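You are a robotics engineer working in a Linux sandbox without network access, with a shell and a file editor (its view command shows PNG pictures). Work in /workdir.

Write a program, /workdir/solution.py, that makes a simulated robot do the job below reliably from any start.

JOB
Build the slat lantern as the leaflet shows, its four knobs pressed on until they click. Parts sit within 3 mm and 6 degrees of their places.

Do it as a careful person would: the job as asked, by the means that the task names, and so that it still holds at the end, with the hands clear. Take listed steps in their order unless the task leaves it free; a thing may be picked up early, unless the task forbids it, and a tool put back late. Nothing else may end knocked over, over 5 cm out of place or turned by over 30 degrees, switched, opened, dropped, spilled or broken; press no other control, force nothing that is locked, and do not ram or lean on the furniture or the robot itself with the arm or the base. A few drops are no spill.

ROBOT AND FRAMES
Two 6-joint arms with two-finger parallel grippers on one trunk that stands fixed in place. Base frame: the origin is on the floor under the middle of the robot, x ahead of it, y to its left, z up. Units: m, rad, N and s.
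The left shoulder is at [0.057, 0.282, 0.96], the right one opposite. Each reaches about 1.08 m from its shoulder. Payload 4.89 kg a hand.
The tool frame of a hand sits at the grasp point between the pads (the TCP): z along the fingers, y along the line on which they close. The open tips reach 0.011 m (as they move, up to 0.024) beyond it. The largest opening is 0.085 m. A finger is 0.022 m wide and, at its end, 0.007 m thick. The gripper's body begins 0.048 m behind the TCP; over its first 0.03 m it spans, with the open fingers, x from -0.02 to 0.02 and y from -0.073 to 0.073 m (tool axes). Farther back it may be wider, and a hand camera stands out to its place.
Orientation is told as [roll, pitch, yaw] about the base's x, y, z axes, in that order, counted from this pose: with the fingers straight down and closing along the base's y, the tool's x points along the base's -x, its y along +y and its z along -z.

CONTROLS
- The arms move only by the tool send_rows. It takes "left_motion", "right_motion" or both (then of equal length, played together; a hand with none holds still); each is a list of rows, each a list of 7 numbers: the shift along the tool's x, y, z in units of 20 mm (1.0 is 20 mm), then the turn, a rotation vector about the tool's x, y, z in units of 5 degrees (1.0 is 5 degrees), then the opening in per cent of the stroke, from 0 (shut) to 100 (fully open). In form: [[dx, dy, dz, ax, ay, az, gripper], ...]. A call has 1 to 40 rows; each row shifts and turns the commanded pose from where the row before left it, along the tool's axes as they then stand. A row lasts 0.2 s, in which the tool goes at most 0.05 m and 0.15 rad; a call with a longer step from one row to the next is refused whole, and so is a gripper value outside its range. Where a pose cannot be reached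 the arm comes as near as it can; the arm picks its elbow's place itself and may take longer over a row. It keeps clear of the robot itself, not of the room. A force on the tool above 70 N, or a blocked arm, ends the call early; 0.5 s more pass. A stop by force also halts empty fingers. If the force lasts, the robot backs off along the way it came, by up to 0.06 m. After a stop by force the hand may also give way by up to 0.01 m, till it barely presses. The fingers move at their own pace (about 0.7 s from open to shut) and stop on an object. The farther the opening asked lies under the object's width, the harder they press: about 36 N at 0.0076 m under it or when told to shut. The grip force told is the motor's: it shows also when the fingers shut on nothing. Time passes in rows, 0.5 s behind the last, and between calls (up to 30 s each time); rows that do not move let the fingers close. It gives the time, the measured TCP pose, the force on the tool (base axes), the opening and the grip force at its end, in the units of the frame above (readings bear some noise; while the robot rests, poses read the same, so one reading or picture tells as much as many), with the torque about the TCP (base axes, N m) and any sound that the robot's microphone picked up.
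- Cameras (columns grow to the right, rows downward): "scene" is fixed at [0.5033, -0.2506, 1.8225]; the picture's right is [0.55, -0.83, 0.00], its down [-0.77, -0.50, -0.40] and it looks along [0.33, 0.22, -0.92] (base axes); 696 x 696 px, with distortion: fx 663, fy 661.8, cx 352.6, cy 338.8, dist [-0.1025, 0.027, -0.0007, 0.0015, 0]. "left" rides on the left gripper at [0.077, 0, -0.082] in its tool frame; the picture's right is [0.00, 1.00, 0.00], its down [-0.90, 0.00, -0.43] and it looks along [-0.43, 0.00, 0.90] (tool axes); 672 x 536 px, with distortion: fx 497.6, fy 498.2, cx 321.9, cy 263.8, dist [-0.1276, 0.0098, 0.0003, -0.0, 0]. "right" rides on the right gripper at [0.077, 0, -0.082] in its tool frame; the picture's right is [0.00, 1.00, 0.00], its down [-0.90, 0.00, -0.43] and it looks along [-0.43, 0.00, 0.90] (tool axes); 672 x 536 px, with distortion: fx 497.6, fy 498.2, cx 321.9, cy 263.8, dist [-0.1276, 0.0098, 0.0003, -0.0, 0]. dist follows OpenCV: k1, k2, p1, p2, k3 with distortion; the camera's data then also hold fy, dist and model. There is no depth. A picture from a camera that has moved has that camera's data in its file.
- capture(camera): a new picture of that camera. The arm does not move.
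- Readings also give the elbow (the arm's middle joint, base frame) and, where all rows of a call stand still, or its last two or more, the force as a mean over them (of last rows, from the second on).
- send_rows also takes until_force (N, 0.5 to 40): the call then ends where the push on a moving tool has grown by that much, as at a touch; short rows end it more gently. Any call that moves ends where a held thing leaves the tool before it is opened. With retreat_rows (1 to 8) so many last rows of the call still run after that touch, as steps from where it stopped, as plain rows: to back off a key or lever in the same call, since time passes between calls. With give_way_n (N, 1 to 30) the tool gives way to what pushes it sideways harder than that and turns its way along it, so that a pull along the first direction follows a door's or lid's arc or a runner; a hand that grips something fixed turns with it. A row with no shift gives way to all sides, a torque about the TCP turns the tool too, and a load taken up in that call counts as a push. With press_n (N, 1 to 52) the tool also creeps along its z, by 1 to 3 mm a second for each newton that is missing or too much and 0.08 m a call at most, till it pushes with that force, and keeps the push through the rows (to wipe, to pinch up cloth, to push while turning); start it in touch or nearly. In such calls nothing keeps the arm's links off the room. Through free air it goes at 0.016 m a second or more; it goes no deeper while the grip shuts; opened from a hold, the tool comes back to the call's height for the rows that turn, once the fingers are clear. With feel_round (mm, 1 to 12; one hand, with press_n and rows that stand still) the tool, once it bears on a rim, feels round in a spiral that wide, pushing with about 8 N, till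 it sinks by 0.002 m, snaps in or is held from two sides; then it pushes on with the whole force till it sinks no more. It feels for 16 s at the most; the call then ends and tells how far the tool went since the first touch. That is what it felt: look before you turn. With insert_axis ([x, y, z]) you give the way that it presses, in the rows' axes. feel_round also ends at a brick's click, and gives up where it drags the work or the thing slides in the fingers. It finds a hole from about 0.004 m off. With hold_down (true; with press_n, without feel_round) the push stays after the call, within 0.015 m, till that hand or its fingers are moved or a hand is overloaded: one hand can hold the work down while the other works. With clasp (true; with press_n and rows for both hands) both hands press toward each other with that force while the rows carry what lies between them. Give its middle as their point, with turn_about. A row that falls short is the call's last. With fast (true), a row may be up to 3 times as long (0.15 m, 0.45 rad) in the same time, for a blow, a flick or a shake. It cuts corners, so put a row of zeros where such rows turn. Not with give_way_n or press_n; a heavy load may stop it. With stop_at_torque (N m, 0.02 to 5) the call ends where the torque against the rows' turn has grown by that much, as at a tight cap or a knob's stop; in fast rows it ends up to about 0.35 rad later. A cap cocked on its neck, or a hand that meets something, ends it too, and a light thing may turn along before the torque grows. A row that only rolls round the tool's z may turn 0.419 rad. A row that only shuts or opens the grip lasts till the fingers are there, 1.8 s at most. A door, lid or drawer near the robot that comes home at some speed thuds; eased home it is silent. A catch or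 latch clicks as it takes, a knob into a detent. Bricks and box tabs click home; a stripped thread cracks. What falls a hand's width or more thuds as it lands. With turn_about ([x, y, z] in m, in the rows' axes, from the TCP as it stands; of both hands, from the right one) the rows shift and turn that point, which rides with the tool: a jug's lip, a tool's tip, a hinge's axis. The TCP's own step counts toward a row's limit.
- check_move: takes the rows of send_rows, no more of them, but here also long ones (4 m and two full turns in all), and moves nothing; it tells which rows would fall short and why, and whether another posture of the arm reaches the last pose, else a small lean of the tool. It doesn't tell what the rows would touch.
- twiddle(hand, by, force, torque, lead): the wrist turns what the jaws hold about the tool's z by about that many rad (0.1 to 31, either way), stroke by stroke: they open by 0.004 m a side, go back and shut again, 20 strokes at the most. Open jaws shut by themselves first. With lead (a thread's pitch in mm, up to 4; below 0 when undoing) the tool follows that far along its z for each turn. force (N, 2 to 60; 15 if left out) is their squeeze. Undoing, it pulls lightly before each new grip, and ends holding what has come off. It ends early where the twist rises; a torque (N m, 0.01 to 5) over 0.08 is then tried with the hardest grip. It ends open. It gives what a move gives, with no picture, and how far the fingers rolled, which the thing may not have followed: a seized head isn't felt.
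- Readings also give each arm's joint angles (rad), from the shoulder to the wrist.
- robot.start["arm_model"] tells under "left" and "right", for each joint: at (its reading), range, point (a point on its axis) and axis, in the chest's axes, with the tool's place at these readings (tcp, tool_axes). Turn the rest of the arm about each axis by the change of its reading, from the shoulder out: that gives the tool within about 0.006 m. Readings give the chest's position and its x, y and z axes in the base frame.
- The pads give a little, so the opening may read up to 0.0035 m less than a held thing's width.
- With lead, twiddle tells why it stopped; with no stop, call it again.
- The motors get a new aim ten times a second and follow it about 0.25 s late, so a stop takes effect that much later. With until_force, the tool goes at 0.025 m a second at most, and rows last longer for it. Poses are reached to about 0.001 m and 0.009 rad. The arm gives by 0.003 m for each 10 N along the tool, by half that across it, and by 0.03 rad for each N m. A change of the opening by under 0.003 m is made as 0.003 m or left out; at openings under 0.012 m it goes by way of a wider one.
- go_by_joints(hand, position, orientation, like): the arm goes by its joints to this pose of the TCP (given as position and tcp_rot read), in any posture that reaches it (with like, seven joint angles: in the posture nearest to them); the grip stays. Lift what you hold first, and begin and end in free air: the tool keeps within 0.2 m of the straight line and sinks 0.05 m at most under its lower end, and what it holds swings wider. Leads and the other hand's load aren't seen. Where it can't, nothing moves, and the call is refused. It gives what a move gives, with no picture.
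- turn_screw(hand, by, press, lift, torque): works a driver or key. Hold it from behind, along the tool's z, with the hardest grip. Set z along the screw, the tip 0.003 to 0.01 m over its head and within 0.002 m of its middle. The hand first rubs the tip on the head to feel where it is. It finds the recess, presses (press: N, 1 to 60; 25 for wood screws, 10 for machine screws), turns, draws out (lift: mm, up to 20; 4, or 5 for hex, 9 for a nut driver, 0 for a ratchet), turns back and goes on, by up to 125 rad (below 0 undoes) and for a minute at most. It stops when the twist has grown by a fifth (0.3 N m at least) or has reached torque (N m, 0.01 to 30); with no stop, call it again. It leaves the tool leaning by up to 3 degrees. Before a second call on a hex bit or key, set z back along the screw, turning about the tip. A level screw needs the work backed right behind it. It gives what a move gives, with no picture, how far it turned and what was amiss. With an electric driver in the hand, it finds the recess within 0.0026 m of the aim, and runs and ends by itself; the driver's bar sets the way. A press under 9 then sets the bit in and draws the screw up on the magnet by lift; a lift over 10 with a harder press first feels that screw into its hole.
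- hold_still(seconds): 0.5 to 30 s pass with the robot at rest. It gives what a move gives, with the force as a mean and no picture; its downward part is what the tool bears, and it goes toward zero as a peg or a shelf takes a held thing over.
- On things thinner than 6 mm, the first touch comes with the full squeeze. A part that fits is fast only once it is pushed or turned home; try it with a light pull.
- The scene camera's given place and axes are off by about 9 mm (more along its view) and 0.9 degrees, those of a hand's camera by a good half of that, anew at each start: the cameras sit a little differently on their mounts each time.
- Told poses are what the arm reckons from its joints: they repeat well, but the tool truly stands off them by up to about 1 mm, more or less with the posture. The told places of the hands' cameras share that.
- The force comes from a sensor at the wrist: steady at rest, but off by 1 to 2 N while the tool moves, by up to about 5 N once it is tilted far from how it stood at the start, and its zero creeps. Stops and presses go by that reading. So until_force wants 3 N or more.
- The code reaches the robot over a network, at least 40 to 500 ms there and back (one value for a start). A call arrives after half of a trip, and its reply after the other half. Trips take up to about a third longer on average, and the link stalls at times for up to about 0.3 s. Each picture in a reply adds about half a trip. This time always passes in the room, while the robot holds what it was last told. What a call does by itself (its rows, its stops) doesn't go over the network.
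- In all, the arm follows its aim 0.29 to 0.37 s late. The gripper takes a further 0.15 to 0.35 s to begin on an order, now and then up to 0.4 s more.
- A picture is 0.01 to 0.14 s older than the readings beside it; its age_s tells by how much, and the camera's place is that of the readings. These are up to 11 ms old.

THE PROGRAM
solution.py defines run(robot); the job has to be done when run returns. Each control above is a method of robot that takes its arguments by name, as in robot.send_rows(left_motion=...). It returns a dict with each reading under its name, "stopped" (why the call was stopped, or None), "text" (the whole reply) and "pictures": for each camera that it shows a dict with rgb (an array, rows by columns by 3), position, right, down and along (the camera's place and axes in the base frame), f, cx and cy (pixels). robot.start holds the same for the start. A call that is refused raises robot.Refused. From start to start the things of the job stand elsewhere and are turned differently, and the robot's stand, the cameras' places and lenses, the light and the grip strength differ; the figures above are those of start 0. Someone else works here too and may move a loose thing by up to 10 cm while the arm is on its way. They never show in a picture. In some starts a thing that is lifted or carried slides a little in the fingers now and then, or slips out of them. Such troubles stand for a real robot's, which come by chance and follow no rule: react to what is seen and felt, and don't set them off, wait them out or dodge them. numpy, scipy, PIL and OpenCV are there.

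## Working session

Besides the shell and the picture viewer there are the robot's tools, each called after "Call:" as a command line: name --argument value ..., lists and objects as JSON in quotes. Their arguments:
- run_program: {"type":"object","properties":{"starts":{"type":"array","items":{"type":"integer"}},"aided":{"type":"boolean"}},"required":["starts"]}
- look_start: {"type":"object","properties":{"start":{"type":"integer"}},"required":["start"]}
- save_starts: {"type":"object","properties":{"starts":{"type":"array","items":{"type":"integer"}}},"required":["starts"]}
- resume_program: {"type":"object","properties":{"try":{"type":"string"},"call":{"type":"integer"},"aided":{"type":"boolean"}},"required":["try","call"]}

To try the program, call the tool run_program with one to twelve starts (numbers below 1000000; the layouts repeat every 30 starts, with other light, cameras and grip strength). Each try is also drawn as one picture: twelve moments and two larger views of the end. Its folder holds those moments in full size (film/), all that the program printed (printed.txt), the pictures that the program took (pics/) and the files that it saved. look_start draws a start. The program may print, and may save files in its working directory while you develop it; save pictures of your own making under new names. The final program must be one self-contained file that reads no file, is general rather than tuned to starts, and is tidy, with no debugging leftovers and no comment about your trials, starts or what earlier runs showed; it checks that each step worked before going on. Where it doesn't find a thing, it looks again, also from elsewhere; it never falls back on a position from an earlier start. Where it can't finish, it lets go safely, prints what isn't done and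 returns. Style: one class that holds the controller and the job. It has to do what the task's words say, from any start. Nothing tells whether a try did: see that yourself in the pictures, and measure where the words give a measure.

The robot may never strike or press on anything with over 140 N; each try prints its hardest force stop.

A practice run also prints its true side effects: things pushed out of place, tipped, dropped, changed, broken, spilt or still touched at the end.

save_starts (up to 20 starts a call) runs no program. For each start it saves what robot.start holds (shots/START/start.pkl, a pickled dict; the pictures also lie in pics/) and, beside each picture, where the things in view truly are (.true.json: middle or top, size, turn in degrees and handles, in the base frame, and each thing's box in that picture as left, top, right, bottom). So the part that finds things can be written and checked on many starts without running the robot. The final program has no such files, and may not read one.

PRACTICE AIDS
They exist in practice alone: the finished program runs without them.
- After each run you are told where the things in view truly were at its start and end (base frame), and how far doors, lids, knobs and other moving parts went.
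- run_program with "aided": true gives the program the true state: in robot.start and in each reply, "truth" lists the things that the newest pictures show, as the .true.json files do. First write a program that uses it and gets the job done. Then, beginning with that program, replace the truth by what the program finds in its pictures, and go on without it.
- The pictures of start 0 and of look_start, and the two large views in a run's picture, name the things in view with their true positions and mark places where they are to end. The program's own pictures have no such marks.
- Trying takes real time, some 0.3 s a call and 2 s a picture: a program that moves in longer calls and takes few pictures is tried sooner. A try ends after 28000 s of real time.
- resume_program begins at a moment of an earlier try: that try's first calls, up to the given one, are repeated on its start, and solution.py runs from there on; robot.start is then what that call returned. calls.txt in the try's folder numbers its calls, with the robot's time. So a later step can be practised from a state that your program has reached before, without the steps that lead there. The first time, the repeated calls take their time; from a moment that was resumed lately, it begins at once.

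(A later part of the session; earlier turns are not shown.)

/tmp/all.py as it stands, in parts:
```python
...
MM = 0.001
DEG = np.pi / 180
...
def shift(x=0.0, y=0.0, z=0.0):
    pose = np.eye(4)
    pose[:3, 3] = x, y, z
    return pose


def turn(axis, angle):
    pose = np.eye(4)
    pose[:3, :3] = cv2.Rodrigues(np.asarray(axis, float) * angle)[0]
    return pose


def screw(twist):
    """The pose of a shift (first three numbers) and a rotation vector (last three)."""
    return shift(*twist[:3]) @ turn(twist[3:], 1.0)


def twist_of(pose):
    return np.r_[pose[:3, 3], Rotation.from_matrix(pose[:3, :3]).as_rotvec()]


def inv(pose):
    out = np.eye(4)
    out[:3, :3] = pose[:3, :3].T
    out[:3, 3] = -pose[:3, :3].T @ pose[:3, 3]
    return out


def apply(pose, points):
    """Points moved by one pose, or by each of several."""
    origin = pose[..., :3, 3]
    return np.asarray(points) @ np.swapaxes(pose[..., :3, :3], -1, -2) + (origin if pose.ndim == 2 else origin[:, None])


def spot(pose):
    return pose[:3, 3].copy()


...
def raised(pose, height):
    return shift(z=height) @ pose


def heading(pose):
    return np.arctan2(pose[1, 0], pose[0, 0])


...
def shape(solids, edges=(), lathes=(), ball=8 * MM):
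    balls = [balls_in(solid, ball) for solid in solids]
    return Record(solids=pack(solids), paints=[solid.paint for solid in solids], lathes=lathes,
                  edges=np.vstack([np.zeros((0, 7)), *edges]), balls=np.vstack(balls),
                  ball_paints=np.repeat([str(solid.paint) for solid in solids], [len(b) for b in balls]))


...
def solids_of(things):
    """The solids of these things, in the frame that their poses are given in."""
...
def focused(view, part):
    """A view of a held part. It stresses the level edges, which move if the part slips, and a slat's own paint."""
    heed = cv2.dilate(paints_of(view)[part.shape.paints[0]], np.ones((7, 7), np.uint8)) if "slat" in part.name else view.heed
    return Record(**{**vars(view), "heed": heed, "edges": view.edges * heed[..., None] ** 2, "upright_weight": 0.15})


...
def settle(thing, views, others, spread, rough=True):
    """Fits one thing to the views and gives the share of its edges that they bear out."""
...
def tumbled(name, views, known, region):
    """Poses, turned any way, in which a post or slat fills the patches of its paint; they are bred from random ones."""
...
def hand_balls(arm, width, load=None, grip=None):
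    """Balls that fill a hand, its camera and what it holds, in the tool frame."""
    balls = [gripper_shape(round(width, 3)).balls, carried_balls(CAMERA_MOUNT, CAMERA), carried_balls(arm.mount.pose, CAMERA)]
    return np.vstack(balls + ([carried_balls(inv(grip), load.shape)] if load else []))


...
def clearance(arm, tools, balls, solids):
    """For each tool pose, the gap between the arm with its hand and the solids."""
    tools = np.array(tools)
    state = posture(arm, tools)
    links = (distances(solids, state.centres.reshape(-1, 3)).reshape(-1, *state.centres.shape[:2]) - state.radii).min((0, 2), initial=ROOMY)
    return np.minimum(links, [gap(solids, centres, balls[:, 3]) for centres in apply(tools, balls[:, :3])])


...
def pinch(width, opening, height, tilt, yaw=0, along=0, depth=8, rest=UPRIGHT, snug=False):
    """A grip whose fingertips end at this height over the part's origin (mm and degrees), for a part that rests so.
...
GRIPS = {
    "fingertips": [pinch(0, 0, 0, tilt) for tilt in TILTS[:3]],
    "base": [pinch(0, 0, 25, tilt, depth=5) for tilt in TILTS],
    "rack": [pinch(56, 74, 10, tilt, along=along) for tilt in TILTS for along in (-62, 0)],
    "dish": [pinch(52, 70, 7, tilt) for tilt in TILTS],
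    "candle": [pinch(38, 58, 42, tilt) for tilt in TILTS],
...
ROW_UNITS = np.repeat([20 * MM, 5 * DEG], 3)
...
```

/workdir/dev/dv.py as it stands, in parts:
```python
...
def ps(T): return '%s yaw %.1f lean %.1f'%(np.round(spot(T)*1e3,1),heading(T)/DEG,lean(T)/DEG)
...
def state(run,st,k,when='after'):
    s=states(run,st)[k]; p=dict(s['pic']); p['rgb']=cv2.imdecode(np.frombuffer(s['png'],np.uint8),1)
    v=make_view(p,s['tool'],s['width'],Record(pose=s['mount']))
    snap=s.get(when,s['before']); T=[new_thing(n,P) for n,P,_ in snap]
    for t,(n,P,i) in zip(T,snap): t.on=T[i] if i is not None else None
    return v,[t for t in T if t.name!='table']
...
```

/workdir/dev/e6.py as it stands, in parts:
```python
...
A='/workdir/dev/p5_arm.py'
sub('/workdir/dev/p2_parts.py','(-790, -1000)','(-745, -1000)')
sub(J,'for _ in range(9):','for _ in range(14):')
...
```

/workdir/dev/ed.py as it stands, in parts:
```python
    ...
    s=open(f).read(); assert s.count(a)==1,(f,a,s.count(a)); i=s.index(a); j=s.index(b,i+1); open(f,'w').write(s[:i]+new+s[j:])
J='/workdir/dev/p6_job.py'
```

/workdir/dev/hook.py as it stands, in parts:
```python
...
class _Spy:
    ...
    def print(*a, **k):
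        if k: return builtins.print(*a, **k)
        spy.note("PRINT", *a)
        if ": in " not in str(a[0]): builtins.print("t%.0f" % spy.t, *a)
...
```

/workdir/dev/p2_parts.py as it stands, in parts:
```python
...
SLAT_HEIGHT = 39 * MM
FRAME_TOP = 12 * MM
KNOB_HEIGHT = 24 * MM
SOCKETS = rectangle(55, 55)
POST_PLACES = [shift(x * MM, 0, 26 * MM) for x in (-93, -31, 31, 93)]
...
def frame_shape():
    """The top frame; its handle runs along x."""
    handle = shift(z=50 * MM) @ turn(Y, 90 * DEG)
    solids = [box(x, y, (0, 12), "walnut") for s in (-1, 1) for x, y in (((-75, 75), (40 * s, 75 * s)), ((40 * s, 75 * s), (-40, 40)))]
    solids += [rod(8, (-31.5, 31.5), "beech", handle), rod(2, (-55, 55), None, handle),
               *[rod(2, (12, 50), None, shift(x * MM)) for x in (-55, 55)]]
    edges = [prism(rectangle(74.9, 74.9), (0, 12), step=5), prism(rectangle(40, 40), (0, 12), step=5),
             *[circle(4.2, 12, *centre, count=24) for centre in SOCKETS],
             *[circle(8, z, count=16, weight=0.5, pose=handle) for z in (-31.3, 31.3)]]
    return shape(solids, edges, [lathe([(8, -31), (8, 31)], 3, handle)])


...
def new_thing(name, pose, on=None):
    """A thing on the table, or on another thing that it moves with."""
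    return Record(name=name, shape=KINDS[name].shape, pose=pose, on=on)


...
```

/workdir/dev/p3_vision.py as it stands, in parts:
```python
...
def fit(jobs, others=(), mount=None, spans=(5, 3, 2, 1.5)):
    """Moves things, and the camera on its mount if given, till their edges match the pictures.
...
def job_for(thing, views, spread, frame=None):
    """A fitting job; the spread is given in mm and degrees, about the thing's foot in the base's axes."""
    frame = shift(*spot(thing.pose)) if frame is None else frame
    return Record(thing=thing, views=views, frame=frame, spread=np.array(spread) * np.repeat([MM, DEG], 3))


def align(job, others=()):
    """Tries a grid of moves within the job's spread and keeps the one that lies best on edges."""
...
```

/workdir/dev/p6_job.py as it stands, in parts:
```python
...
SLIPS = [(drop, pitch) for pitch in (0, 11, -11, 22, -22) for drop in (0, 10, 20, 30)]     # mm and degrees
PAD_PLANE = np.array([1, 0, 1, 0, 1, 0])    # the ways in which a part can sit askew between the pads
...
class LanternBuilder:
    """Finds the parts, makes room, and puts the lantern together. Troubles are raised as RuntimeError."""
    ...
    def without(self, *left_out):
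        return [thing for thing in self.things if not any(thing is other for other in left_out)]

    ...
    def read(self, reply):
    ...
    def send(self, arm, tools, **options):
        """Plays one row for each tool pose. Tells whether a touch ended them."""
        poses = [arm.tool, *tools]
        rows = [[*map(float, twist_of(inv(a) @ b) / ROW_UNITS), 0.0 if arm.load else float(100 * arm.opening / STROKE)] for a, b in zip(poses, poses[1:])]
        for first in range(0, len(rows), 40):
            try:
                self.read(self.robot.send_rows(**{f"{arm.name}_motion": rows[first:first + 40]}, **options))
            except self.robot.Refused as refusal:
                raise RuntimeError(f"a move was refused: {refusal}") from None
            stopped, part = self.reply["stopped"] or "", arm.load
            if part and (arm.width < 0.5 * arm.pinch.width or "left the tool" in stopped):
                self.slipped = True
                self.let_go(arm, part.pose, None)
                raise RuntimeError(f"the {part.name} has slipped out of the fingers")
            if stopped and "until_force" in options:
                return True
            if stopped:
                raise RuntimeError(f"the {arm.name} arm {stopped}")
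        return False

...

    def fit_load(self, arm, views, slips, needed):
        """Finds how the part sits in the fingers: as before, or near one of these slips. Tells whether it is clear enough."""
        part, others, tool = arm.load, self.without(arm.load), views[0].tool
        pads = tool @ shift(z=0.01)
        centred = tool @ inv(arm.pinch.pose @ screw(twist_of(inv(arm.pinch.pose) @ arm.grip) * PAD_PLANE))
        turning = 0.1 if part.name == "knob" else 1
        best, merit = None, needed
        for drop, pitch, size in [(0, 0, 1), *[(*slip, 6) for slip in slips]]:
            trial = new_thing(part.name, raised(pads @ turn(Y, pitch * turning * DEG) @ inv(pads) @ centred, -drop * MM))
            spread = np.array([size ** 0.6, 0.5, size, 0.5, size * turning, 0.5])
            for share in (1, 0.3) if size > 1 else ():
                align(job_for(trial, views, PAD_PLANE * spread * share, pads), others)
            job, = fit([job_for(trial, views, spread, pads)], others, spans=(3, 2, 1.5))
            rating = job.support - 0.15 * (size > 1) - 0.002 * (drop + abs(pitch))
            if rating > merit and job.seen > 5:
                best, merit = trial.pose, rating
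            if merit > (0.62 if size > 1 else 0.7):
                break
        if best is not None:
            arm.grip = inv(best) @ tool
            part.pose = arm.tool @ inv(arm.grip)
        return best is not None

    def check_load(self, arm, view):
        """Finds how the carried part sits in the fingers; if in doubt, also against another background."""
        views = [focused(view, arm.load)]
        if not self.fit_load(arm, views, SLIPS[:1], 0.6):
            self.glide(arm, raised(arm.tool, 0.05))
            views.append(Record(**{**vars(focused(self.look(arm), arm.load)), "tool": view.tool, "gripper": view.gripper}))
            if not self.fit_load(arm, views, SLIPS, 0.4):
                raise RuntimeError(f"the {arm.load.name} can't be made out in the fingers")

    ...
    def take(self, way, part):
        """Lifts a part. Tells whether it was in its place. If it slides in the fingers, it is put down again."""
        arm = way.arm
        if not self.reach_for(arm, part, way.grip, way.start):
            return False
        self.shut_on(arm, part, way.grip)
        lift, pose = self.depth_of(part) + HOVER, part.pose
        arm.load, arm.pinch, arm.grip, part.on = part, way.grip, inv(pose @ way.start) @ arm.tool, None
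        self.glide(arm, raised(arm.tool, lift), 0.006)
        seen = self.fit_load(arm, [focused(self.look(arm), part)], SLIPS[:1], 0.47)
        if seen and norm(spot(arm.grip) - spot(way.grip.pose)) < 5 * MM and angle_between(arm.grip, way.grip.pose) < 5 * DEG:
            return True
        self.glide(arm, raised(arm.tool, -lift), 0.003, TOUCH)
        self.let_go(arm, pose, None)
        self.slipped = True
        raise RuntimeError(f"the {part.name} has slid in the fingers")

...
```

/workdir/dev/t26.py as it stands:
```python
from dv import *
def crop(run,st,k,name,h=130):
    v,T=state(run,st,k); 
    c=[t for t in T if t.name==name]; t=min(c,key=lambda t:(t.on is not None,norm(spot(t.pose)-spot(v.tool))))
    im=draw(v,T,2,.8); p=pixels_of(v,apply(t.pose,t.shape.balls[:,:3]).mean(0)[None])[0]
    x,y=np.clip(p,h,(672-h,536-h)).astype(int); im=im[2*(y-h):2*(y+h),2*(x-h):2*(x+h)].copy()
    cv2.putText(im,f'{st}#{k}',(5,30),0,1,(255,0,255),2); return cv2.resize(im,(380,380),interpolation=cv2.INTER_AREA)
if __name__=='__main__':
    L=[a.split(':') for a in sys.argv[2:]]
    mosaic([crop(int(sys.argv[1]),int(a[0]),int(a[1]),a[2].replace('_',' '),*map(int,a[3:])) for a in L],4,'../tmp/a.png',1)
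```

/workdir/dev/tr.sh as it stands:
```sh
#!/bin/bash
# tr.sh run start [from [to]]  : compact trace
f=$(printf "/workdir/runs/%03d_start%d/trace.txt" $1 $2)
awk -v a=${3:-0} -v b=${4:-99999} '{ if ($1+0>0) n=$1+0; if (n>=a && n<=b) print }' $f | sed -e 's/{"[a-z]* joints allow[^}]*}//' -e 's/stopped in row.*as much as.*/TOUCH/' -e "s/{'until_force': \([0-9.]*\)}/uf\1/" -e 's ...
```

```bash
cd /workdir/dev; W=150 ./tr.sh 18 79 365 432 | grep "LOOK" | cut -c1-90 | head -40; python t26.py 18 79:86:yellow_slat:150 2>&1 | tail -1; cat p3_vision.py
```

```text
369 LOOK#102 left install/bring/put_right/carry/locate/glances/peer
371 LOOK#103 left install/bring/put_right/carry/locate/glances/peer
373 LOOK#104 left install/bring/put_right/carry/locate/glances/peer
379 LOOK#105 left install/bring/put_right/nudge/review/overview
381 LOOK#106 left install/bring/put_right/nudge/review/overview
384 LOOK#107 right install/bring/put_right/nudge/review/overview
386 LOOK#108 right install/bring/put_right/nudge/review/overview
389 LOOK#109 left install/bring/put_right/nudge/locate/glances/peer
391 LOOK#110 left install/bring/put_right/nudge/locate/glances/peer
393 LOOK#111 left install/bring/put_right/nudge/locate/glances/peer
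395 LOOK#112 left install/bring/put_right/nudge/locate/glances/overview
397 LOOK#113 left install/bring/put_right/nudge/locate/glances/overview
400 LOOK#114 right install/bring/put_right/nudge/locate/glances/overview
402 LOOK#115 right install/bring/put_right/nudge/locate/glances/overview
409 LOOK#116 left install/bring/put_right/nudge/review/overview
411 LOOK#117 left install/bring/put_right/nudge/review/overview
414 LOOK#118 right install/bring/put_right/nudge/review/overview
416 LOOK#119 right install/bring/put_right/nudge/review/overview
419 LOOK#120 left install/bring/put_right/nudge/locate/glances/peer
421 LOOK#121 left install/bring/put_right/nudge/locate/glances/peer
423 LOOK#122 left install/bring/put_right/nudge/locate/glances/peer
425 LOOK#123 left install/bring/put_right/carry/take/take/reach_for
428 LOOK#124 left install/bring/put_right/carry/take/take/reach_for
430 LOOK#125 left install/bring/put_right/carry/take/take/reach_for


# ---------------------------------------------------------------- fitting shapes to pictures

GAMMA = 2.2
FAINT_EDGE = 2.5     # grey levels a pixel
EDGE_NOISE = 1.0     # pixels; neighbouring samples err alike


def make_view(picture, tool, width, mount):
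    """A hand camera's picture, with the pose and the opening of its hand."""
    rgb = picture["rgb"].astype(np.float32)
    return Record(rgb=rgb, image=cv2.GaussianBlur((rgb / 255) ** GAMMA, (0, 0), 0.6), edges=edge_field(rgb),
                  heed=np.ones(rgb.shape[:2], np.float32), upright_weight=1, paints=None,
                  focal=np.array([picture["f"], picture["fy"]]), centre=np.array([picture["cx"], picture["cy"]]), dist=picture["dist"],
                  tool=tool, mount=mount, gripper=Record(shape=gripper_shape(round(width, 4)), pose=tool))


def project(view, points):
    """Pixels of points given in the camera's frame."""
    depth = np.maximum(points[..., 2], 1e-3)
    x, y = points[..., 0] / depth, points[..., 1] / depth
    k1, k2, p1, p2, k3 = view.dist
    r2 = np.minimum(x * x + y * y, 1.5)
    gain = 1 + r2 * (k1 + r2 * (k2 + r2 * k3))
    u = x * gain + 2 * p1 * x * y + p2 * (r2 + 2 * x * x)
    v = y * gain + p1 * (r2 + 2 * y * y) + 2 * p2 * x * y
    return np.stack([u, v], -1) * view.focal + view.centre


def camera_of(view):
    return view.tool @ view.mount.pose


def pixels_of(view, points):
    return project(view, apply(inv(camera_of(view)), points))


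def in_picture(view, pixels, border):
    return ((pixels > border) & (pixels < np.array(view.image.shape[1::-1]) - 1 - border)).all(-1)


def sample(image, pixels):
    flat = pixels.reshape(-1, pixels.shape[-2], 2).astype(np.float32)
    out = cv2.remap(image, flat[..., 0], flat[..., 1], cv2.INTER_LINEAR, borderMode=cv2.BORDER_REPLICATE)
    return out.reshape(pixels.shape[:-1] + image.shape[2:])


def seen_edges(view, thing, others):
    """The edge samples of a thing that this view should show, with their pixels and normals."""
    camera = camera_of(view)
    rows = outline(thing.shape, apply(inv(thing.pose), spot(camera)))
    to_camera = inv(camera) @ thing.pose
    pixels = project(view, apply(to_camera, rows[:, :3]))
    along = project(view, apply(to_camera, rows[:, :3] + rows[:, 3:6] * MM)) - pixels
    scale = view.focal[0] * MM / np.maximum(apply(to_camera, rows[:, :3])[:, 2], 1e-3)
    ok = in_picture(view, pixels, 5) & (norm(along) > 0.2 * scale)
    blockers = solids_of([t for t in [*others, view.gripper] if t is not thing])
    ok[ok] = ~hidden(blockers, spot(camera), apply(thing.pose, rows[ok, :3]), 0.6 * MM)
    along = unit(along[ok])
    return Record(view=view, points=rows[ok, :3], weight=rows[ok, 6] * np.maximum(view.upright_weight, along[:, 0] ** 2),
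                  pixels=pixels[ok], normals=np.c_[-along[:, 1], along[:, 0]])


def match_edges(edges, span):
    """Finds for each sample the picture's edge within span pixels along its normal."""
    steps = np.arange(-np.ceil(span) - 1.5, np.ceil(span) + 1.6, 0.5)
    along = np.c_[edges.normals[:, 1], -edges.normals[:, 0]]
    grid = edges.pixels[:, None] + steps[None, :, None] * edges.normals[:, None]
    profile = sum(sample(edges.view.image, grid + k * along[:, None]) for k in (-1.5, -0.5, 0.5, 1.5)) / 4
    heed = sample(edges.view.heed, grid[:, 2:-2])
    slope = norm(profile[:, 3:] - profile[:, :-3])
    slope = slope[:, 1:] + slope[:, :-1]
    grey = 255 * profile ** (1 / GAMMA)
    contrast = norm(grey[:, 5:-1] - grey[:, 1:-5]) / 2 * heed[:, 1:-1]
    offsets = steps[2:-2]
    middle = slope[:, 1:-1]
    peak = (middle >= slope[:, :-2]) & (middle > slope[:, 2:])
    merit = peak * np.sqrt(contrast) * np.exp(-0.5 * (offsets[1:-1] / (0.8 * span)) ** 2)
    best = merit.argmax(1)
    index = np.arange(len(best))
    a, b, c = slope[index, best], slope[index, best + 1], slope[index, best + 2]
    edges.offset = offsets[best + 1] + np.clip(0.25 * (c - a) / np.maximum(2 * b - a - c, 1e-9), -0.5, 0.5)
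    edges.strength = np.where(merit.max(1) > 0, contrast[index, best], 0)
    edges.trust = np.clip((edges.strength - FAINT_EDGE) / (3 * FAINT_EDGE), 0, 1)
    edges.found = edges.pixels + edges.offset[:, None] * edges.normals


def fit(jobs, others=(), mount=None, spans=(5, 3, 2, 1.5)):
    """Moves things, and the camera on its mount if given, till their edges match the pictures.

    A job has a thing, its views, and the frame and spread (six numbers) in which it may move.
    Each job gets its support: the share of its edges that the pictures bear out.
    """
    size = 6 * len(jobs) + 6
    spread = np.concatenate([job.spread for job in jobs] + [mount.spread if mount else np.zeros(6)])
    free = spread > 0
    state = np.zeros(size)
    starts = [job.thing.pose for job in jobs]
    mount_start = mount.pose if mount else None
    for span in spans:
        matched = []
            for view in job.views:
                edges = seen_edges(view, job.thing, others)
                if len(edges.points):
                    match_edges(edges, span)
                    matched.append((k, edges))
        for _ in range(3):
            normal = np.diag(1 / np.where(free, spread, 1) ** 2)
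            pull = -normal @ state
            for k, edges in matched:
                job, view = jobs[k], edges.view
                to_camera = inv(camera_of(view))
                world = apply(job.thing.pose, edges.points)
                local = apply(to_camera, world)
                pixels = project(view, local)
                edges.miss = ((edges.found - pixels) * edges.normals).sum(1)
                slope = np.stack([((project(view, local + 1e-5 * axis) - pixels) * edges.normals).sum(1) / 1e-5
                                  for axis in (X, Y, Z)], 1)
                rows = np.zeros((len(local), size))
                in_frame = slope @ (to_camera @ job.frame)[:3, :3]
                rows[:, 6 * k:6 * k + 6] = np.c_[in_frame, np.cross(apply(inv(job.frame), world) - state[6 * k:6 * k + 3], in_frame)]
                if mount is view.mount:
                    rows[:, -6:] = -np.c_[slope, np.cross(local, slope)]
                weight = edges.weight * edges.trust / (1 + (edges.miss / (0.25 * span)) ** 2) ** 2 / EDGE_NOISE ** 2
                normal += rows.T @ (rows * weight[:, None])
                pull += rows.T @ (weight * edges.miss)
            if free.any():
                state[free] += np.linalg.solve(normal[np.ix_(free, free)], pull[free])
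                job.thing.pose = job.frame @ screw(state[6 * k:6 * k + 6]) @ inv(job.frame) @ starts[k]
            if mount:
                mount.pose = mount_start @ screw(state[-6:])
        job.edges = [edges for index, edges in matched if index == k]
        job.seen = sum(e.weight.sum() for e in job.edges)
        job.support = sum((e.weight * np.minimum(1, 3 * e.trust) * (np.abs(e.miss) < 1.0)).sum() for e in job.edges) / max(job.seen, 1e-6)
    return jobs


def job_for(thing, views, spread, frame=None):
    """A fitting job; the spread is given in mm and degrees, about the thing's foot in the base's axes."""
    frame = shift(*spot(thing.pose)) if frame is None else frame
    return Record(thing=thing, views=views, frame=frame, spread=np.array(spread) * np.repeat([MM, DEG], 3))


def align(job, others=()):
    """Tries a grid of moves within the job's spread and keeps the one that lies best on edges."""
    edge_sets = [e for e in (seen_edges(view, job.thing, others) for view in job.views) if len(e.points)]
    if not edge_sets:
        return
    moves = []
    for edges in edge_sets:
        keep = slice(None, None, max(1, len(edges.points) * len(edge_sets) // 160))
        edges.points, edges.weight, edges.pixels, edges.normals = edges.points[keep], edges.weight[keep], edges.pixels[keep], edges.normals[keep]
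        moves.append(np.stack([pixels_of(edges.view, apply(job.frame @ screw(0.01 * job.spread * axis) @ inv(job.frame) @ job.thing.pose, edges.points))
                               - edges.pixels for axis in np.eye(6)]) * 100)
    reach = np.max([np.percentile(norm(move), 80, axis=1) for move in moves], 0)
    counts = np.minimum(np.ceil(reach / 1.6), 14).astype(int)
    while np.prod(2 * counts + 1) > 12000:
        counts[counts.argmax()] -= 1
    grid = np.array(list(itertools.product(*[np.linspace(-1, 1, 2 * n + 1) if n else [0.0] for n in counts])))
    score = 0
    for edges, move in zip(edge_sets, moves):
        pixels = edges.pixels + np.tensordot(grid, move, 1)
        field = sample(edges.view.edges, pixels)
        nx, ny = edges.normals.T
        across = np.sqrt(np.maximum(field[..., 0] * nx * nx + 2 * field[..., 1] * nx * ny + field[..., 2] * ny * ny, 0))
        score = score + (across / (across + 4 * FAINT_EDGE) * in_picture(edges.view, pixels, 1)) @ edges.weight
    best = grid[(score * (1 - 0.03 * (grid ** 2).mean(1))).argmax()]
    job.thing.pose = job.frame @ screw(best * job.spread) @ inv(job.frame) @ job.thing.pose


def edge_field(image):
    """The colour gradient's structure tensor (xx, xy, yy) at each pixel."""
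    smooth = cv2.GaussianBlur(image, (0, 0), 1.0)
    gx, gy = cv2.Scharr(smooth, -1, 1, 0) / 32, cv2.Scharr(smooth, -1, 0, 1) / 32
    return np.dstack([(gx * gx).sum(2), (gx * gy).sum(2), (gy * gy).sum(2)])


def calibrate(views):
    """Finds where a hand's camera sits, from the finger pads in its pictures; tells how well they fit."""
    mount = views[0].mount
    pads = Record(shape=views[0].gripper.shape, pose=np.eye(4))
    in_tool = [Record(**{**vars(view), "tool": np.eye(4), "gripper": pads}) for view in views]
    mount.spread = np.repeat([4 * MM, 0.6 * DEG], 3)
    best = 0, CAMERA_MOUNT
    for height in (0, 8, -8, 16, -16, 4, -4, 12, -12):
        mount.pose = shift(z=height * MM) @ CAMERA_MOUNT
        for spread in ((12, 12, 6), (3, 2, 5), (1, 1, 2)):
            align(job_for(pads, in_tool, [*spread, 0, 0, 0]))
            mount.pose, pads.pose = inv(pads.pose) @ mount.pose, np.eye(4)
        job, = fit([job_for(pads, in_tool, [0] * 6)], mount=mount, spans=(5, 4, 3, 2, 1.5))
        best = max(best, (job.support, mount.pose), key=lambda entry: entry[0])
        if best[0] > 0.95:
            break
    mount.pose = best[1]
    return best[0]
```

```bash
cd /workdir/dev; python t26.py 18 79:102:yellow_slat:110 79:104:yellow_slat:110 79:120:yellow_slat:110 79:121:yellow_slat:110 79:122:yellow_slat:110 79:123:yellow_slat:160 79:124:yellow_slat:180 79:125:yellow_slat:200 2>&1 | tail -1
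```

```text
(no output)
```

View /workdir/tmp/a.png

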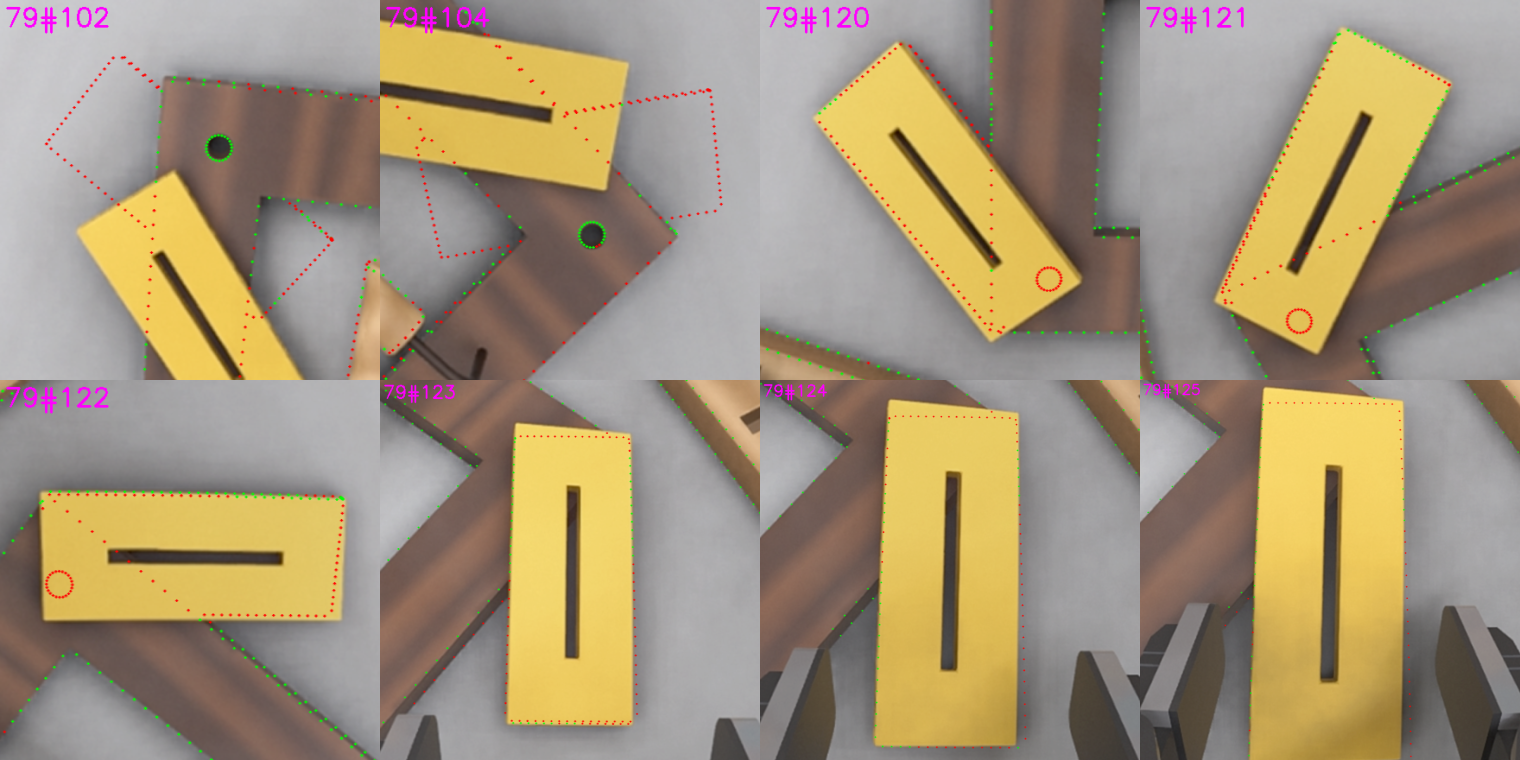

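```bash
cd /workdir/runs; for d in 01[2-5]_* 018_*; do n=$(grep -c "slipped out" $d/printed.txt); m=$(grep -c "slid in" $d/printed.txt); ok=$(grep -c "is built" $d/printed.txt); echo -n "$d:$ok:"; grep -o "the [a-z ]* has sli[a-z]*" $d/printed.txt | sed 's/the //; s/ has slipped/-out/; s/ has slid/-slid/' | tr '\n' ','; echo; done | column -c 200; ls */states.pkl | tr '\n' ' '; df -h /workdir | tail -1
```

```text
010_start0/states.pkl 010_start1/states.pkl 010_start3/states.pkl 012_start12/states.pkl 012_start13/states.pkl 012_start14/states.pkl 012_start7/states.pkl 018_start72/states.pkl 018_start73/states.pkl 018_start75/states.pkl 018_start76/states.pkl 018_start77/states.pkl 018_start79/states.pkl 018_start81/states.pkl 018_start82/states.pkl 018_start83/states.pkl 018_start84/states.pkl 018_start85/states.pkl 018_start86/states.pkl /dev/vda        252G  4.5G   77G   6% /bash: column: command not found
```

```bash
cd /workdir/dev; cat > t42.py <<'E'
from dv import *
def views_of(run,st,ks):
    V=[state(run,st,k,'before') for k in ks]; return [v for v,T in V],V[-1][1]
for ks in ((109,110,111),(120,121,122),(126,127,128),(102,103,104)):
    V,T=views_of(18,79,ks)
    part=min([t for t in T if t.name=='yellow slat' and t.on is None],key=lambda t:t.pose[2,3]); known=[t for t in T if t is not part]
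    c=spot(part.pose)[:2]; region=(c-.18,c+.18)
    print(ks,ps(part.pose))
    for pose in tumbled(part.name,V,known,region):
        trial=new_thing(part.name,pose); mid=lambda P:np.round(apply(P,SLAT_HEIGHT/2*Z)*1e3,1)
        out=[mid(pose),np.round(pose[2,:3],2)]
        for share in (1,.4): align(job_for(trial,V,share*np.array([3,3,3,0,0,0]),shift(*apply(pose,part.shape.balls[:,:3]).mean(0))),known)
        for _ in range(3):
            s=settle(trial,V,known,(3,3,3,4,4,4),rough=False); out+=['%.2f'%s]
        print('  ',*out,mid(trial.pose),np.round(trial.pose[2,:3],2))
E
OMP_NUM_THREADS=1 python t42.py
```

```text
(109, 110, 111) [813.4 391.8 740. ] yaw -33.1 lean 90.0
   [783.8 345.5 759.3] [-0.09 -0.63  0.77] 0.26 0.26 0.27 [781.3 345.9 762.5] [-0.12 -0.65  0.75]
   [783.9 345.2 759.4] [-0.08 -0.63  0.77] 0.38 0.38 0.38 [781.9 346.8 762.3] [-0.14 -0.62  0.77]
   [784.5 345.1 760.3] [ 0.06 -0.62 -0.78] 0.29 0.35 0.37 [781.9 346.8 762.4] [ 0.14 -0.62 -0.77]
(120, 121, 122) [791. 359. 740.] yaw -30.4 lean 83.8
   [783.7 341.6 752.1] [-0.01 -0.84 -0.55] 0.51 0.53 0.56 [780.2 342.1 752.9] [-0.04 -0.96 -0.28]
   [783.2 341.9 752.3] [-0.01 -0.85  0.53] 0.44 0.51 0.55 [780.3 342.2 751.3] [ 0.03 -0.96  0.29]
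   [783.4 342.  752.3] [ 0.01 -0.85 -0.52] 0.52 0.53 0.56 [780.2 342.1 753. ] [-0.04 -0.96 -0.28]
(126, 127, 128) [790.  359.2 740. ] yaw -29.8 lean 90.0
   [782.  341.  752.8] [ 0.01 -0.84  0.54] 0.63 0.70 0.71 [779.7 342.4 753.5] [ 0.14 -0.93  0.34]
   [782.8 342.1 752.1] [-0.01  0.84  0.54] 0.51 0.52 0.51 [779.6 341.7 747.7] [-0.03  0.86  0.51]
   [782.9 342.2 751.9] [-0.   -0.84  0.54] 0.51 0.52 0.51 [779.6 341.7 747.7] [ 0.03 -0.86  0.51]
(102, 103, 104) [786.1 430.1 740. ] yaw -14.3 lean 87.8
   [800.3 375.5 753.5] [-0.07 -0.9  -0.44] 0.84 0.83 0.84 [802.4 375.7 754.4] [-0.01 -1.   -0.02]
   [800.9 375.2 752.9] [-0.06 -0.89 -0.46] 0.84 0.83 0.83 [802.4 375.7 754.4] [-0.01 -1.   -0.02]
   [800.4 375.6 754.6] [-0.08 -0.88 -0.46] 0.56 0.74 0.85 [802.4 375.7 754.5] [-0.01 -1.   -0.03]
```

```bash
cd /workdir/runs; for d in 01[1-5]_* 018_*; do ok=$(grep -c "is built" $d/printed.txt); echo -n "${d/_start/_}:$ok:"; grep -o "the [a-z ]* has sli[a-z]*" $d/printed.txt | sed 's/the //; s/ has slipped/-out/; s/ has slid/-slid/' | tr '\n' ','; echo -n " | "; done; echo; cd ../dev; python near.py 18 | cut -c1-220 | head -40; cat scen.py
```

```text
011_0:0: | 011_1:0: | 011_3:0: | 011_4:0: | 012_10:0: | 012_12:0: | 012_13:0: | 012_14:0:corner post-slid, | 012_5:0: | 012_6:0: | 012_7:0: | 012_8:0: | 013_0:1: | 013_13:1: | 013_14:0:red slat-out, | 013_16:1: | 013_27:0: | 013_6:0: | 013_7:1: | 013_9:1: | 014_1:0:red slat-out,knob-out,corner post-out,candle-out,teal slat-out,door post-out, | 014_3:0:red slat-out,knob-out,corner post-out,candle-out,teal slat-out,teal slat-out,door post-out, | 014_8:0:red slat-out,knob-out,corner post-out,candle-out,teal slat-out,door post-out, | 015_40:1: | 015_41:1: | 015_42:0:yellow slat-out, | 015_44:1:knob-out, | 015_48:1: | 015_50:1: | 015_57:1:dish-out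,knob-out,knob-out, | 015_62:1: | 015_64:1: | 015_66:1: | 018_72:1: | 018_73:1: | 018_75:1: | 018_76:1: | 018_77:1: | 018_79:0:yellow slat-out,yellow slat-out, | 018_81:1: | 018_82:1: | 018_83:1: | 018_84:0:knob-out, | 018_85:1: | 018_86:0: | 
018_start72 maxF 5@26 shove clicks [22, 22, 22, 32]  | 111:corner post(put x2, reach x1)
018_start73 maxF 2@25 shove clicks [22, 22, 12, 32]  | 344:2nd view
018_start75 maxF 6@25 shove clicks [22, 32, 22, 22]  | 
018_start76 maxF 3@64 shove clicks [22, 32, 22, 22]  | 560:looking for the knob
018_start77 maxF 7@52 shove clicks [22, 22, 22, 22]  | 
018_start79 maxF 3@516 shut_on clicks [] [(325, 'thud'), (365, 'thud')] | 327:the yellow slat has slipped out of; 327:looking for the yellow slat; 346:looking for the yellow slat; 364:slide yellow slat 4mm; 367:the yello
018_start81 maxF 5@49 shove clicks [22, 22, 22, 22]  | 515:looking for the knob
018_start82 maxF 5@51 shove clicks [32, 22, 22, 22]  | 
018_start83 maxF 3@25 shove clicks [32, 22, 22, 12]  | 
018_start84 maxF 2@25 shove clicks [22, 32, 32]  | 211:slide red slat 5mm; 379:slide teal slat 5mm; 411:slide teal slat 5mm; 631:the knob has slipped out of the fi; 631:looking for the knob; 636:the right arm stopped in 
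018_start85 maxF 7@48 shove clicks [32, 12, 22, 22]  | 53:looking for the base; 111:corner post(put x2, reach x1); 264:looking for the base; 250:red slat(put x1, reach x1); 468:slide teal slat 4mm
018_start86 maxF 6@72 shove clicks []  | 424:slide teal slat 5mm; 441:teal slat(put x3, reach x1); 539:2nd view; 543:2nd view; 543:CRASH ['bring', 'persist', '<lambd; 545:Stopped: the frame can't be made o; 550:Not done:


def scenario(b, spy):
    take0 = b.take; todo = []
    rng = np.random.default_rng(int(abs(b.left.tool[0, 3]) * 1e5))
    def take(way, part):
        ok = take0(way, part)
        if ok and todo and todo[0] is part:
            todo.pop(); arm = way.arm
            a = rng.uniform(0, 7); d = np.array([np.cos(a), np.sin(a), 0]); h = rng.uniform(0.0, 0.08)
            goal = shift(*spot(arm.tool) + rng.uniform(.002, .007) * d + h * Z) @ turn(d, rng.uniform(0, 6) * DEG) @ moved_to(arm.tool, (0, 0, 0))
            b.glide(arm, raised(arm.tool, h)); b.glide(arm, goal)
            for g in (100 * way.grip.opening / STROKE, 0): spy.send_rows(**{arm.name + "_motion": [[0, 0, 0, 0, 0, 0, g]]})
            print("DROPPED", part.name, "%.0f" % (h * 1e3))
        return ok
    b.take = take
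    drag0 = b.nudge
    def drag(part):
        p = spot(part.pose); print("DRAG", part.name)
        drag0(part); print("  moved", np.round((spot(part.pose) - p) * 1e3))
    b.nudge = drag
    def build():
        b.survey()
        for name in SC:
            part = min(b.named(name), key=lambda t: t.pose[0, 3])
            try:
                todo[:] = [part]
                home = b.seat_under(part)
                b.bring(part, lambda: b.spare_places(part) if name in ROUND else [home])
                print("OK", name)
            except RuntimeError as e:
                print("FAILED", name, e)
                for arm in b.arms: b.clear(arm)
                return
    b.build = build; b.left_to_do = []
SC = ["yellow slat", "corner post", "teal slat", "door post", "red slat", "corner post"]
```

```bash
cd /workdir/dev; cat > t43.py <<'E'
from dv import *
M=pickle.load(open('../runs/018_start86/moves.pkl','rb'))
v,T=state(18,86,136)
fr=[t for t in T if t.name=='frame'][0]
arm=Record(side=1,shoulder=np.array([.06,.42,.96]),mount=v.mount)
for k,stack,h,t,kw,r in M:
    if k==536:
        grip=inv(fr.pose)@t; tools=[]
        for row in kw['left_motion']:
            t=t@screw(np.array(row[:6])*ROW_UNITS); tools.append(t)
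        c=clearance(arm,tools,hand_balls(arm,.016,fr,grip),solids_of([x for x in T if x is not fr]))
        for t,g in zip(tools,c): print(np.round(spot(t)*1e3),'%.0f'%(heading(t)/DEG),'%.0f'%(g*1e3),end=' ; ')
        print(r['text'][-600:])
E
python t43.py; grep -n "slide\|slid" near.py | head; W=150 ./tr.sh 18 86 424 445 | grep -v "refit"
```

```text
[891. 460. 826.] 139 30 ; [891. 460. 851.] 139 30 ; [891. 460. 891.] 139 30 ; [891. 460. 932.] 139 30 ; [891. 460. 972.] 139 30 ; [891. 460. 997.] 139 30 ; [ 891.  460. 1011.] 139 30 ; [ 886.  447. 1011.] 140 30 ; [ 876.  421. 1011.] 143 30 ; [ 860.  381. 1011.] 147 30 ; [ 844.  339. 1011.] 151 30 ; [ 827.  297. 1011.] 155 30 ; [ 811.  256. 1011.] 159 30 ; [ 795.  214. 1011.] 162 30 ; [ 778.  173. 1011.] 166 30 ; [ 762.  131. 1011.] 169 30 ; [ 745.   89. 1011.] 173 30 ; [ 729.   49. 1011.] 176 30 ; [ 719.   23. 1011.] 179 30 ; [ 714.   10. 1011.] 180 30 ; [714.  10. 999.] 180 24 ; [714.  10. 986.] 180 12 ; [714.  10. 986.] 180 12 ; [714.  10. 986.] 180 12 ; 86, 0.695, 0.0, 1.023, 1.716, 1.571, 0.379]
left_elbow: [0.3099, 0.3109, 1.2859]
right_position: [0.5401, -0.36, 1.1193]
right_tcp_rot: [0.003, -0.002, 0.002]
right_contact_force: [0.2, 0.3, -0.4]
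right_mean force: [0.11, 0.24, -0.11]
right_wrist_torque: [-0.03, 0.01, -0.05]
right_grip_width: 0.0401
right_gripper_force: 0.0
right_joint angles: [-0.159, -0.065, 0.0, 1.693, 1.63, 1.567, -0.161]
right_elbow: [0.034, -0.409, 1.3841]
left joints allow a turn about the tool's z of: [3.316, -2.618]
chest position: [-0.0001, -0.0, 0.9601]
chest axes: [[1.0, 0.0, 0.0], [0.0, 1.0, 0.0], [0.0, 0.0, 1.0]]
21:            if np.linalg.norm(a)>3.5: out.append('%d:slide %s %.0fmm'%(last,m.group(1),np.linalg.norm(a)))
424 LOOK#112 left put
 fit_load teal slat d [0.02,1.43,-5.07] [4.03,-0.01,-0.04] sup 0.63/30 0.99/41
425 t646 L put/steer r3 p [769.8,18.1,971.2] F [-0.5,-0.1,-1.1] w 6.1 
426 t648 L put/steer r2 p [770.1,19.1,971.2] F [-0.3,-0.4,-0.3] w 6.1 
427 t649 L put/steer r2 p [770.1,19.1,971.2] F [-0.7,-0.4,-0.4] w 6.1 
428 t650 L put/steer r2 p [768.9,18.2,971.4] F [-0.1,-0.1,-0.6] w 6.1 
429 t652 L put r9 uf4.0 p [770.5,19.3,942.8] F [-0.2,-0.5,-0.4] w 6.1 
430 LOOK#113 left put
431 t654 L put/steer r2 p [770.5,19.3,942.9] F [-0.3,-0.4,-0.5] w 6.1 
432 t655 L put/steer r2 p [768.9,18.3,941.7] F [-0.1,-0.2,-0.4] w 6.1 
433 t656 L put/steer r2 p [770.3,19.1,941.9] F [-0.8,0.1,-0.5] w 6.1 
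434 t657 L put/steer r2 p [770.2,19.0,942.0] F [-0.6,-0.1,-0.8] w 6.1 
435 t658 L put/lower/meets r5 uf4.0 p [770.4,18.9,934.8] F [-0.2,-1.0,-0.7] w 6.1 
436 t661 L put/lower/meets r8 uf4.0 p [770.1,18.9,900.8] F [-0.3,0.1,-0.3] w 6.1 
437 t662 L put/lower/meets r5 uf4.0 p [770.5,19.0,896.8] F [-0.4,-0.1,3.0] w 6.1 
438 t664 L put/let_go/set_opening r1 p [770.2,18.3,894.7] F [-0.2,-0.1,-0.1] w 18.0 
439 t666 L put/let_go/back_off r7 p [769.3,23.1,964.4] F [-0.1,0.5,-0.7] w 18.0 
440 t669 L sits/peer/travel r11 p [744.2,1.4,992.1] F [0.5,0.7,-1.3] w 18.0 
441 LOOK#114 left sits/peer
PRINT teal slat: in the left grooves
 TAKE teal slat left w6 tilt 0->0 the back grooves cost 0.2
442 t672 L take/take/reach_for/travel r13 p [794.6,263.9,862.7] F [0.2,-0.2,-1.1] w 18.0 
443 LOOK#115 left take/take/reach_for
444 t674 L take/take/reach_for r4 p [793.5,263.2,838.0] F [-0.2,-0.4,-0.5] w 18.0 
445 t676 L take/take/reach_for r6 uf6.0 p [794.0,264.4,818.1] F [-0.2,0.0,-0.3] w 18.0 
```

```bash
cd /workdir/dev; cat ed.py; cat > e10.py <<'E'
from ed import *
import re
p=open('p6_job.py').read()
a=p.index("    def fit_load("); b=p.index("    def check_load(")
p=p[:a]+'''    def fit_load(self, arm, views, slips, needed):
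        """Finds how the part sits in the fingers: as before, or near one of these slips. Tells whether it is clear enough."""
        part, others, tool = arm.load, self.without(arm.load), views[0].tool
        if part.name == "frame":    # its round handle can also roll between the pads
            before = tool @ inv(arm.grip)
            pivot, rolling, pitching = before @ shift(z=HANDLE), 1.5, 1
        else:
            before = tool @ inv(arm.pinch.pose @ screw(twist_of(inv(arm.pinch.pose) @ arm.grip) * PAD_PLANE))
            pivot, rolling, pitching = tool @ shift(z=0.01), 0, 0.1 if part.name == "knob" else 1
        best, merit = None, needed
        for drop, pitch, size in [(0, 0, 1), *[(*slip, 6) for slip in slips]]:
            trial = new_thing(part.name, raised(pivot @ turn(Y, pitch * pitching * DEG) @ inv(pivot) @ before, -drop * MM))
            play = np.array([size ** 0.6, 0, size, size * rolling, size * pitching, 0])
            for share in (1, 0.4, 0.15) if size > 1 else ():
                align(job_for(trial, views, play * share, pivot), others)
            job, = fit([job_for(trial, views, np.where(play > 0, play, 0.5), pivot)], others, spans=(3, 2, 1.5))
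            rating = job.support - 0.15 * (size > 1) - 0.002 * (drop + abs(pitch))
            if rating > merit and job.seen > 5:
                best, merit = trial.pose, rating
            if merit > (0.62 if size > 1 else 0.7):
                break
        if best is not None:
            arm.grip = inv(best) @ tool
            part.pose = arm.tool @ inv(arm.grip)
        return best is not None

'''+p[b:]
open('p6_job.py','w').write(p)
p=open('p2_parts.py').read()
p=p.replace("FRAME_TOP = 12 * MM\n","FRAME_TOP = 12 * MM\nHANDLE = 50 * MM\n").replace("handle = shift(z=50 * MM) @","handle = shift(z=HANDLE) @")
open('p2_parts.py','w').write(p)
E
python e10.py; cat > t44.py <<'E'
from dv import *
B=LanternBuilder.__new__(LanternBuilder)
v0,T0=state(18,86,136); f0=[t for t in T0 if t.name=='frame'][0]; grip0=inv(f0.pose)@v0.tool
rng=np.random.default_rng(0)
for k in (136,137,138,139):
    out=[]
    for roll,pitch,dz in ((0,0,0),(5,0,0),(-5,0,0),(-4,4,-5),(4,-4,-5),(3,5,5),(9,0,0),(0,8,-5)):
        v,T=state(18,86,k,'before'); fr=[t for t in T if t.name=='frame'][0]; B.things=T
        H=shift(z=HANDLE); g=H@screw(np.array([0,0,dz*MM,roll*DEG,pitch*DEG,0]))@inv(H)@grip0
        arm=Record(load=fr,grip=g,pinch=GRIPS['frame'][0],tool=v.tool); t=time.time()
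        ok=B.fit_load(arm,[focused(v,fr)],SLIPS[:1],0.6) or B.fit_load(arm,[focused(v,fr)],SLIPS,0.4) and 'wide'
        d=twist_of(inv(H)@grip0@inv(arm.grip)@H); out.append('%s %s'%(ok,np.round(np.r_[d[:3]*1e3,d[3:]/DEG],1).tolist()))
    print(k,*out,sep='\n   ')
E
OMP_NUM_THREADS=1 python t44.py
```

```text
def sub(f,a,b):
    s=open(f).read(); assert s.count(a)==1,(f,a,s.count(a)); open(f,'w').write(s.replace(a,b))
def between(f,a,b,new):
    s=open(f).read(); assert s.count(a)==1,(f,a,s.count(a)); i=s.index(a); j=s.index(b,i+1); open(f,'w').write(s[:i]+new+s[j:])
J='/workdir/dev/p6_job.py'
136
   True [-0.0, 0.0, 0.0, -0.0, -0.0, -0.0]
   True [-0.0, 0.0, 0.0, -0.0, -0.0, -0.0]
   True [-0.0, 0.0, 0.0, -0.0, -0.0, -0.0]
   True [-0.0, 0.0, 0.0, -0.0, -0.0, -0.0]
   True [-0.0, 0.0, 0.0, -0.0, -0.0, -0.0]
   True [-0.0, 0.0, 0.0, -0.0, -0.0, -0.0]
   True [-0.0, 0.0, 0.0, -0.0, -0.0, -0.0]
   True [-0.0, 0.0, 0.0, -0.0, -0.0, -0.0]
137
   True [0.1, 0.0, -2.2, -4.6, 0.2, -0.0]
   True [0.1, 0.0, -2.2, -4.6, 0.2, -0.0]
   True [0.1, 0.1, -2.2, -4.6, 0.1, -0.0]
   True [0.1, 0.1, -2.2, -4.6, 0.2, -0.0]
   True [0.1, -0.0, -2.2, -4.6, 0.2, -0.0]
   True [0.1, -0.0, -2.2, -4.6, 0.2, -0.0]
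   True [0.1, -0.0, -2.2, -4.6, 0.2, -0.0]
   True [0.1, 0.0, -2.2, -4.6, 0.2, -0.0]
138
   True [0.1, 0.0, -2.2, -4.6, 0.2, -0.0]
   True [0.1, 0.0, -2.2, -4.6, 0.2, -0.0]
   wide [0.6, -1.6, -3.0, -2.8, 0.8, 0.2]
   wide [-1.8, 0.2, 0.5, -4.5, -1.9, 0.1]
   True [0.1, -0.0, -2.2, -4.6, 0.2, -0.0]
   True [0.1, 0.0, -2.2, -4.6, 0.2, -0.0]
   True [0.1, -0.1, -2.2, -4.5, 0.2, -0.0]
   wide [-0.1, 0.0, -1.6, -4.8, 0.4, -0.2]
139
   True [0.1, 0.0, -2.2, -4.7, 0.2, -0.0]
   True [-0.2, -0.0, -1.1, -5.0, -0.1, -0.0]
   True [0.1, 0.1, -2.2, -4.7, 0.2, -0.0]
   True [0.1, 0.1, -2.2, -4.7, 0.2, -0.0]
   True [0.1, -0.0, -2.2, -4.6, 0.2, -0.0]
   True [0.1, -0.0, -2.2, -4.6, 0.2, -0.0]
   True [0.1, -0.0, -2.2, -4.6, 0.2, -0.0]
   True [0.1, 0.0, -2.2, -4.7, 0.2, -0.0]
```

```bash
cd /workdir/runs; for d in 013_start14 015_start42 015_start44 015_start57 018_start79 018_start84; do grep -B3 "has slipped out" $d/trace.txt | grep -v TEXT | grep "left the tool\|w 0\.\|w -0" | sed -e 's/install\/bring\///' -e 's/the commanded.*//' | cut -c1-190; grep -A12 "has slipped out" $d/trace.txt | grep FOUND | cut -c1-100; done; echo; for d in 013_* 015_* 018_*; do awk -v d=$d '/ t[0-9]+ [LR] /{last=$1" "$2" "$4" r"$6} /fit_load/{ s=$0; gsub(/[][,]/," ",s); n=split(s,a," "); for(i=1;i<=n;i++) if(a[i]=="d"){m=sqrt(a[i+1]^2+a[i+2]^2+a[i+3]^2); r=sqrt(a[i+4]^2+a[i+5]^2+a[i+6]^2); if(m>2.2||r>2.5) printf "%s %s %s %.1fmm %.1fdeg | %s\n", d,a[2],a[3],m,r,last}}' $d/trace.txt; done | sed -e 's/install\/bring\/carry\///' | cut -c1-110
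```

```text
348 t562 R carry/take/take/glide rows 9 {'until_force': 4.0} p [720.4, 121.5, 813.8] F [-1.5, 0.5, 3.8] w 0.0 TOUCH {'stopped in row 3 (right hand)': "the force on the tool changed by as muc
     FOUND yellow slat ([721.3, 124.8, 749.9], 'z', [0.2, 0.1, 0.98], 'x', [-0.02, -0.99, 0.11]) 0.9
     FOUND knob None 0.73/24
     FOUND dish ([711.5, -279.2, 739.0], 'z', [-0.0, -0.0, 1.0], 'x', [1.0, -0.0, 0.0]) 0.91/97
     FOUND knob ([720.4, -302.3, 748.3], 'z', [-0.38, 0.92, 0.0], 'x', [-0.0, 0.0, -1.0]) 1.00/24
     FOUND knob ([673.8, -261.1, 750.0], 'z', [0.07, -1.0, 0.0], 'x', [0.0, -0.0, -1.0]) 0.97/242
     FOUND yellow slat ([907.2, 216.8, 758.7], 'z', [-1.0, -0.01, 0.0], 'x', [0.01, -1.0, 0.0]) 0.93
     FOUND yellow slat ([813.4, 391.8, 754.2], 'z', [-0.55, -0.84, -0.0], 'x', [0.84, -0.55, -0.0]) 

013_start0 dish d 6.2mm 0.5deg | 42 t97 put/travel r24
013_start0 knob d 4.7mm 0.0deg | 521 t1007 take/glide r4
013_start0 knob d 2.5mm 0.0deg | 523 t1013 put/travel r22
013_start16 knob d 2.2mm 0.2deg | 606 t976 take/glide r4
013_start16 knob d 2.5mm 0.1deg | 640 t1028 take/glide r4
013_start27 teal slat 3.6mm 0.2deg | 431 t668 take/glide r5
013_start6 candle d 4.2mm 0.2deg | 26 t58 make_room/slide/set_aside/bring/carry/put/travel r30
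013_start6 door post 6.5mm 0.4deg | 216 t361 put/check_load/glide r6
013_start6 frame d 2.9mm 0.1deg | 489 t828 put/glide r4
013_start7 teal slat 11.3mm 17.1deg | 470 t878 put/check_load/glide r6
013_start9 teal slat 3.1mm 0.2deg | 497 t779 take/glide r5
015_start42 corner post 2.3mm 0.1deg | 128 t213 put/travel r24
015_start42 door post 3.7mm 0.6deg | 156 t254 put/travel r18
015_start42 door post 3.3mm 0.6deg | 183 t294 put/travel r30
015_start42 yellow slat 11.4mm 6.7deg | 346 t560 take/take/glide r5
015_start44 red slat 3.4mm 1.2deg | 219 t380 take/take/glide r5
015_start44 yellow slat 3.8mm 1.3deg | 335 t592 take/take/glide r5
015_start48 knob d 2.4mm 0.8deg | 579 t970 take/take/glide r4
015_start57 yellow slat 5.6mm 2.7deg | 367 t594 put/travel r22
018_start73 knob d 2.4mm 0.3deg | 607 t1027 take/take/glide r4
018_start79 yellow slat 3.9mm 4.5deg | 363 t584 install/bring/put_right/carry/take/take/glide r5
018_start81 yellow slat 2.4mm 2.1deg | 374 t582 put/travel r21
018_start84 red slat 4.9mm 3.1deg | 210 t332 put/travel r25
018_start84 yellow slat 2.3mm 0.1deg | 291 t471 put/travel r25
018_start84 teal slat 5.0mm 0.4deg | 378 t601 take/take/glide r5
018_start84 teal slat 5.5mm 4.7deg | 410 t650 put/travel r18
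018_start85 teal slat 3.5mm 0.1deg | 467 t760 put/travel r34
018_start86 dish d 2.6mm 0.2deg | 90 t156 put/travel r24
018_start86 yellow slat 2.0mm 2.6deg | 396 t603 put/travel r18
018_start86 teal slat 5.3mm 4.0deg | 423 t645 put/travel r19
```

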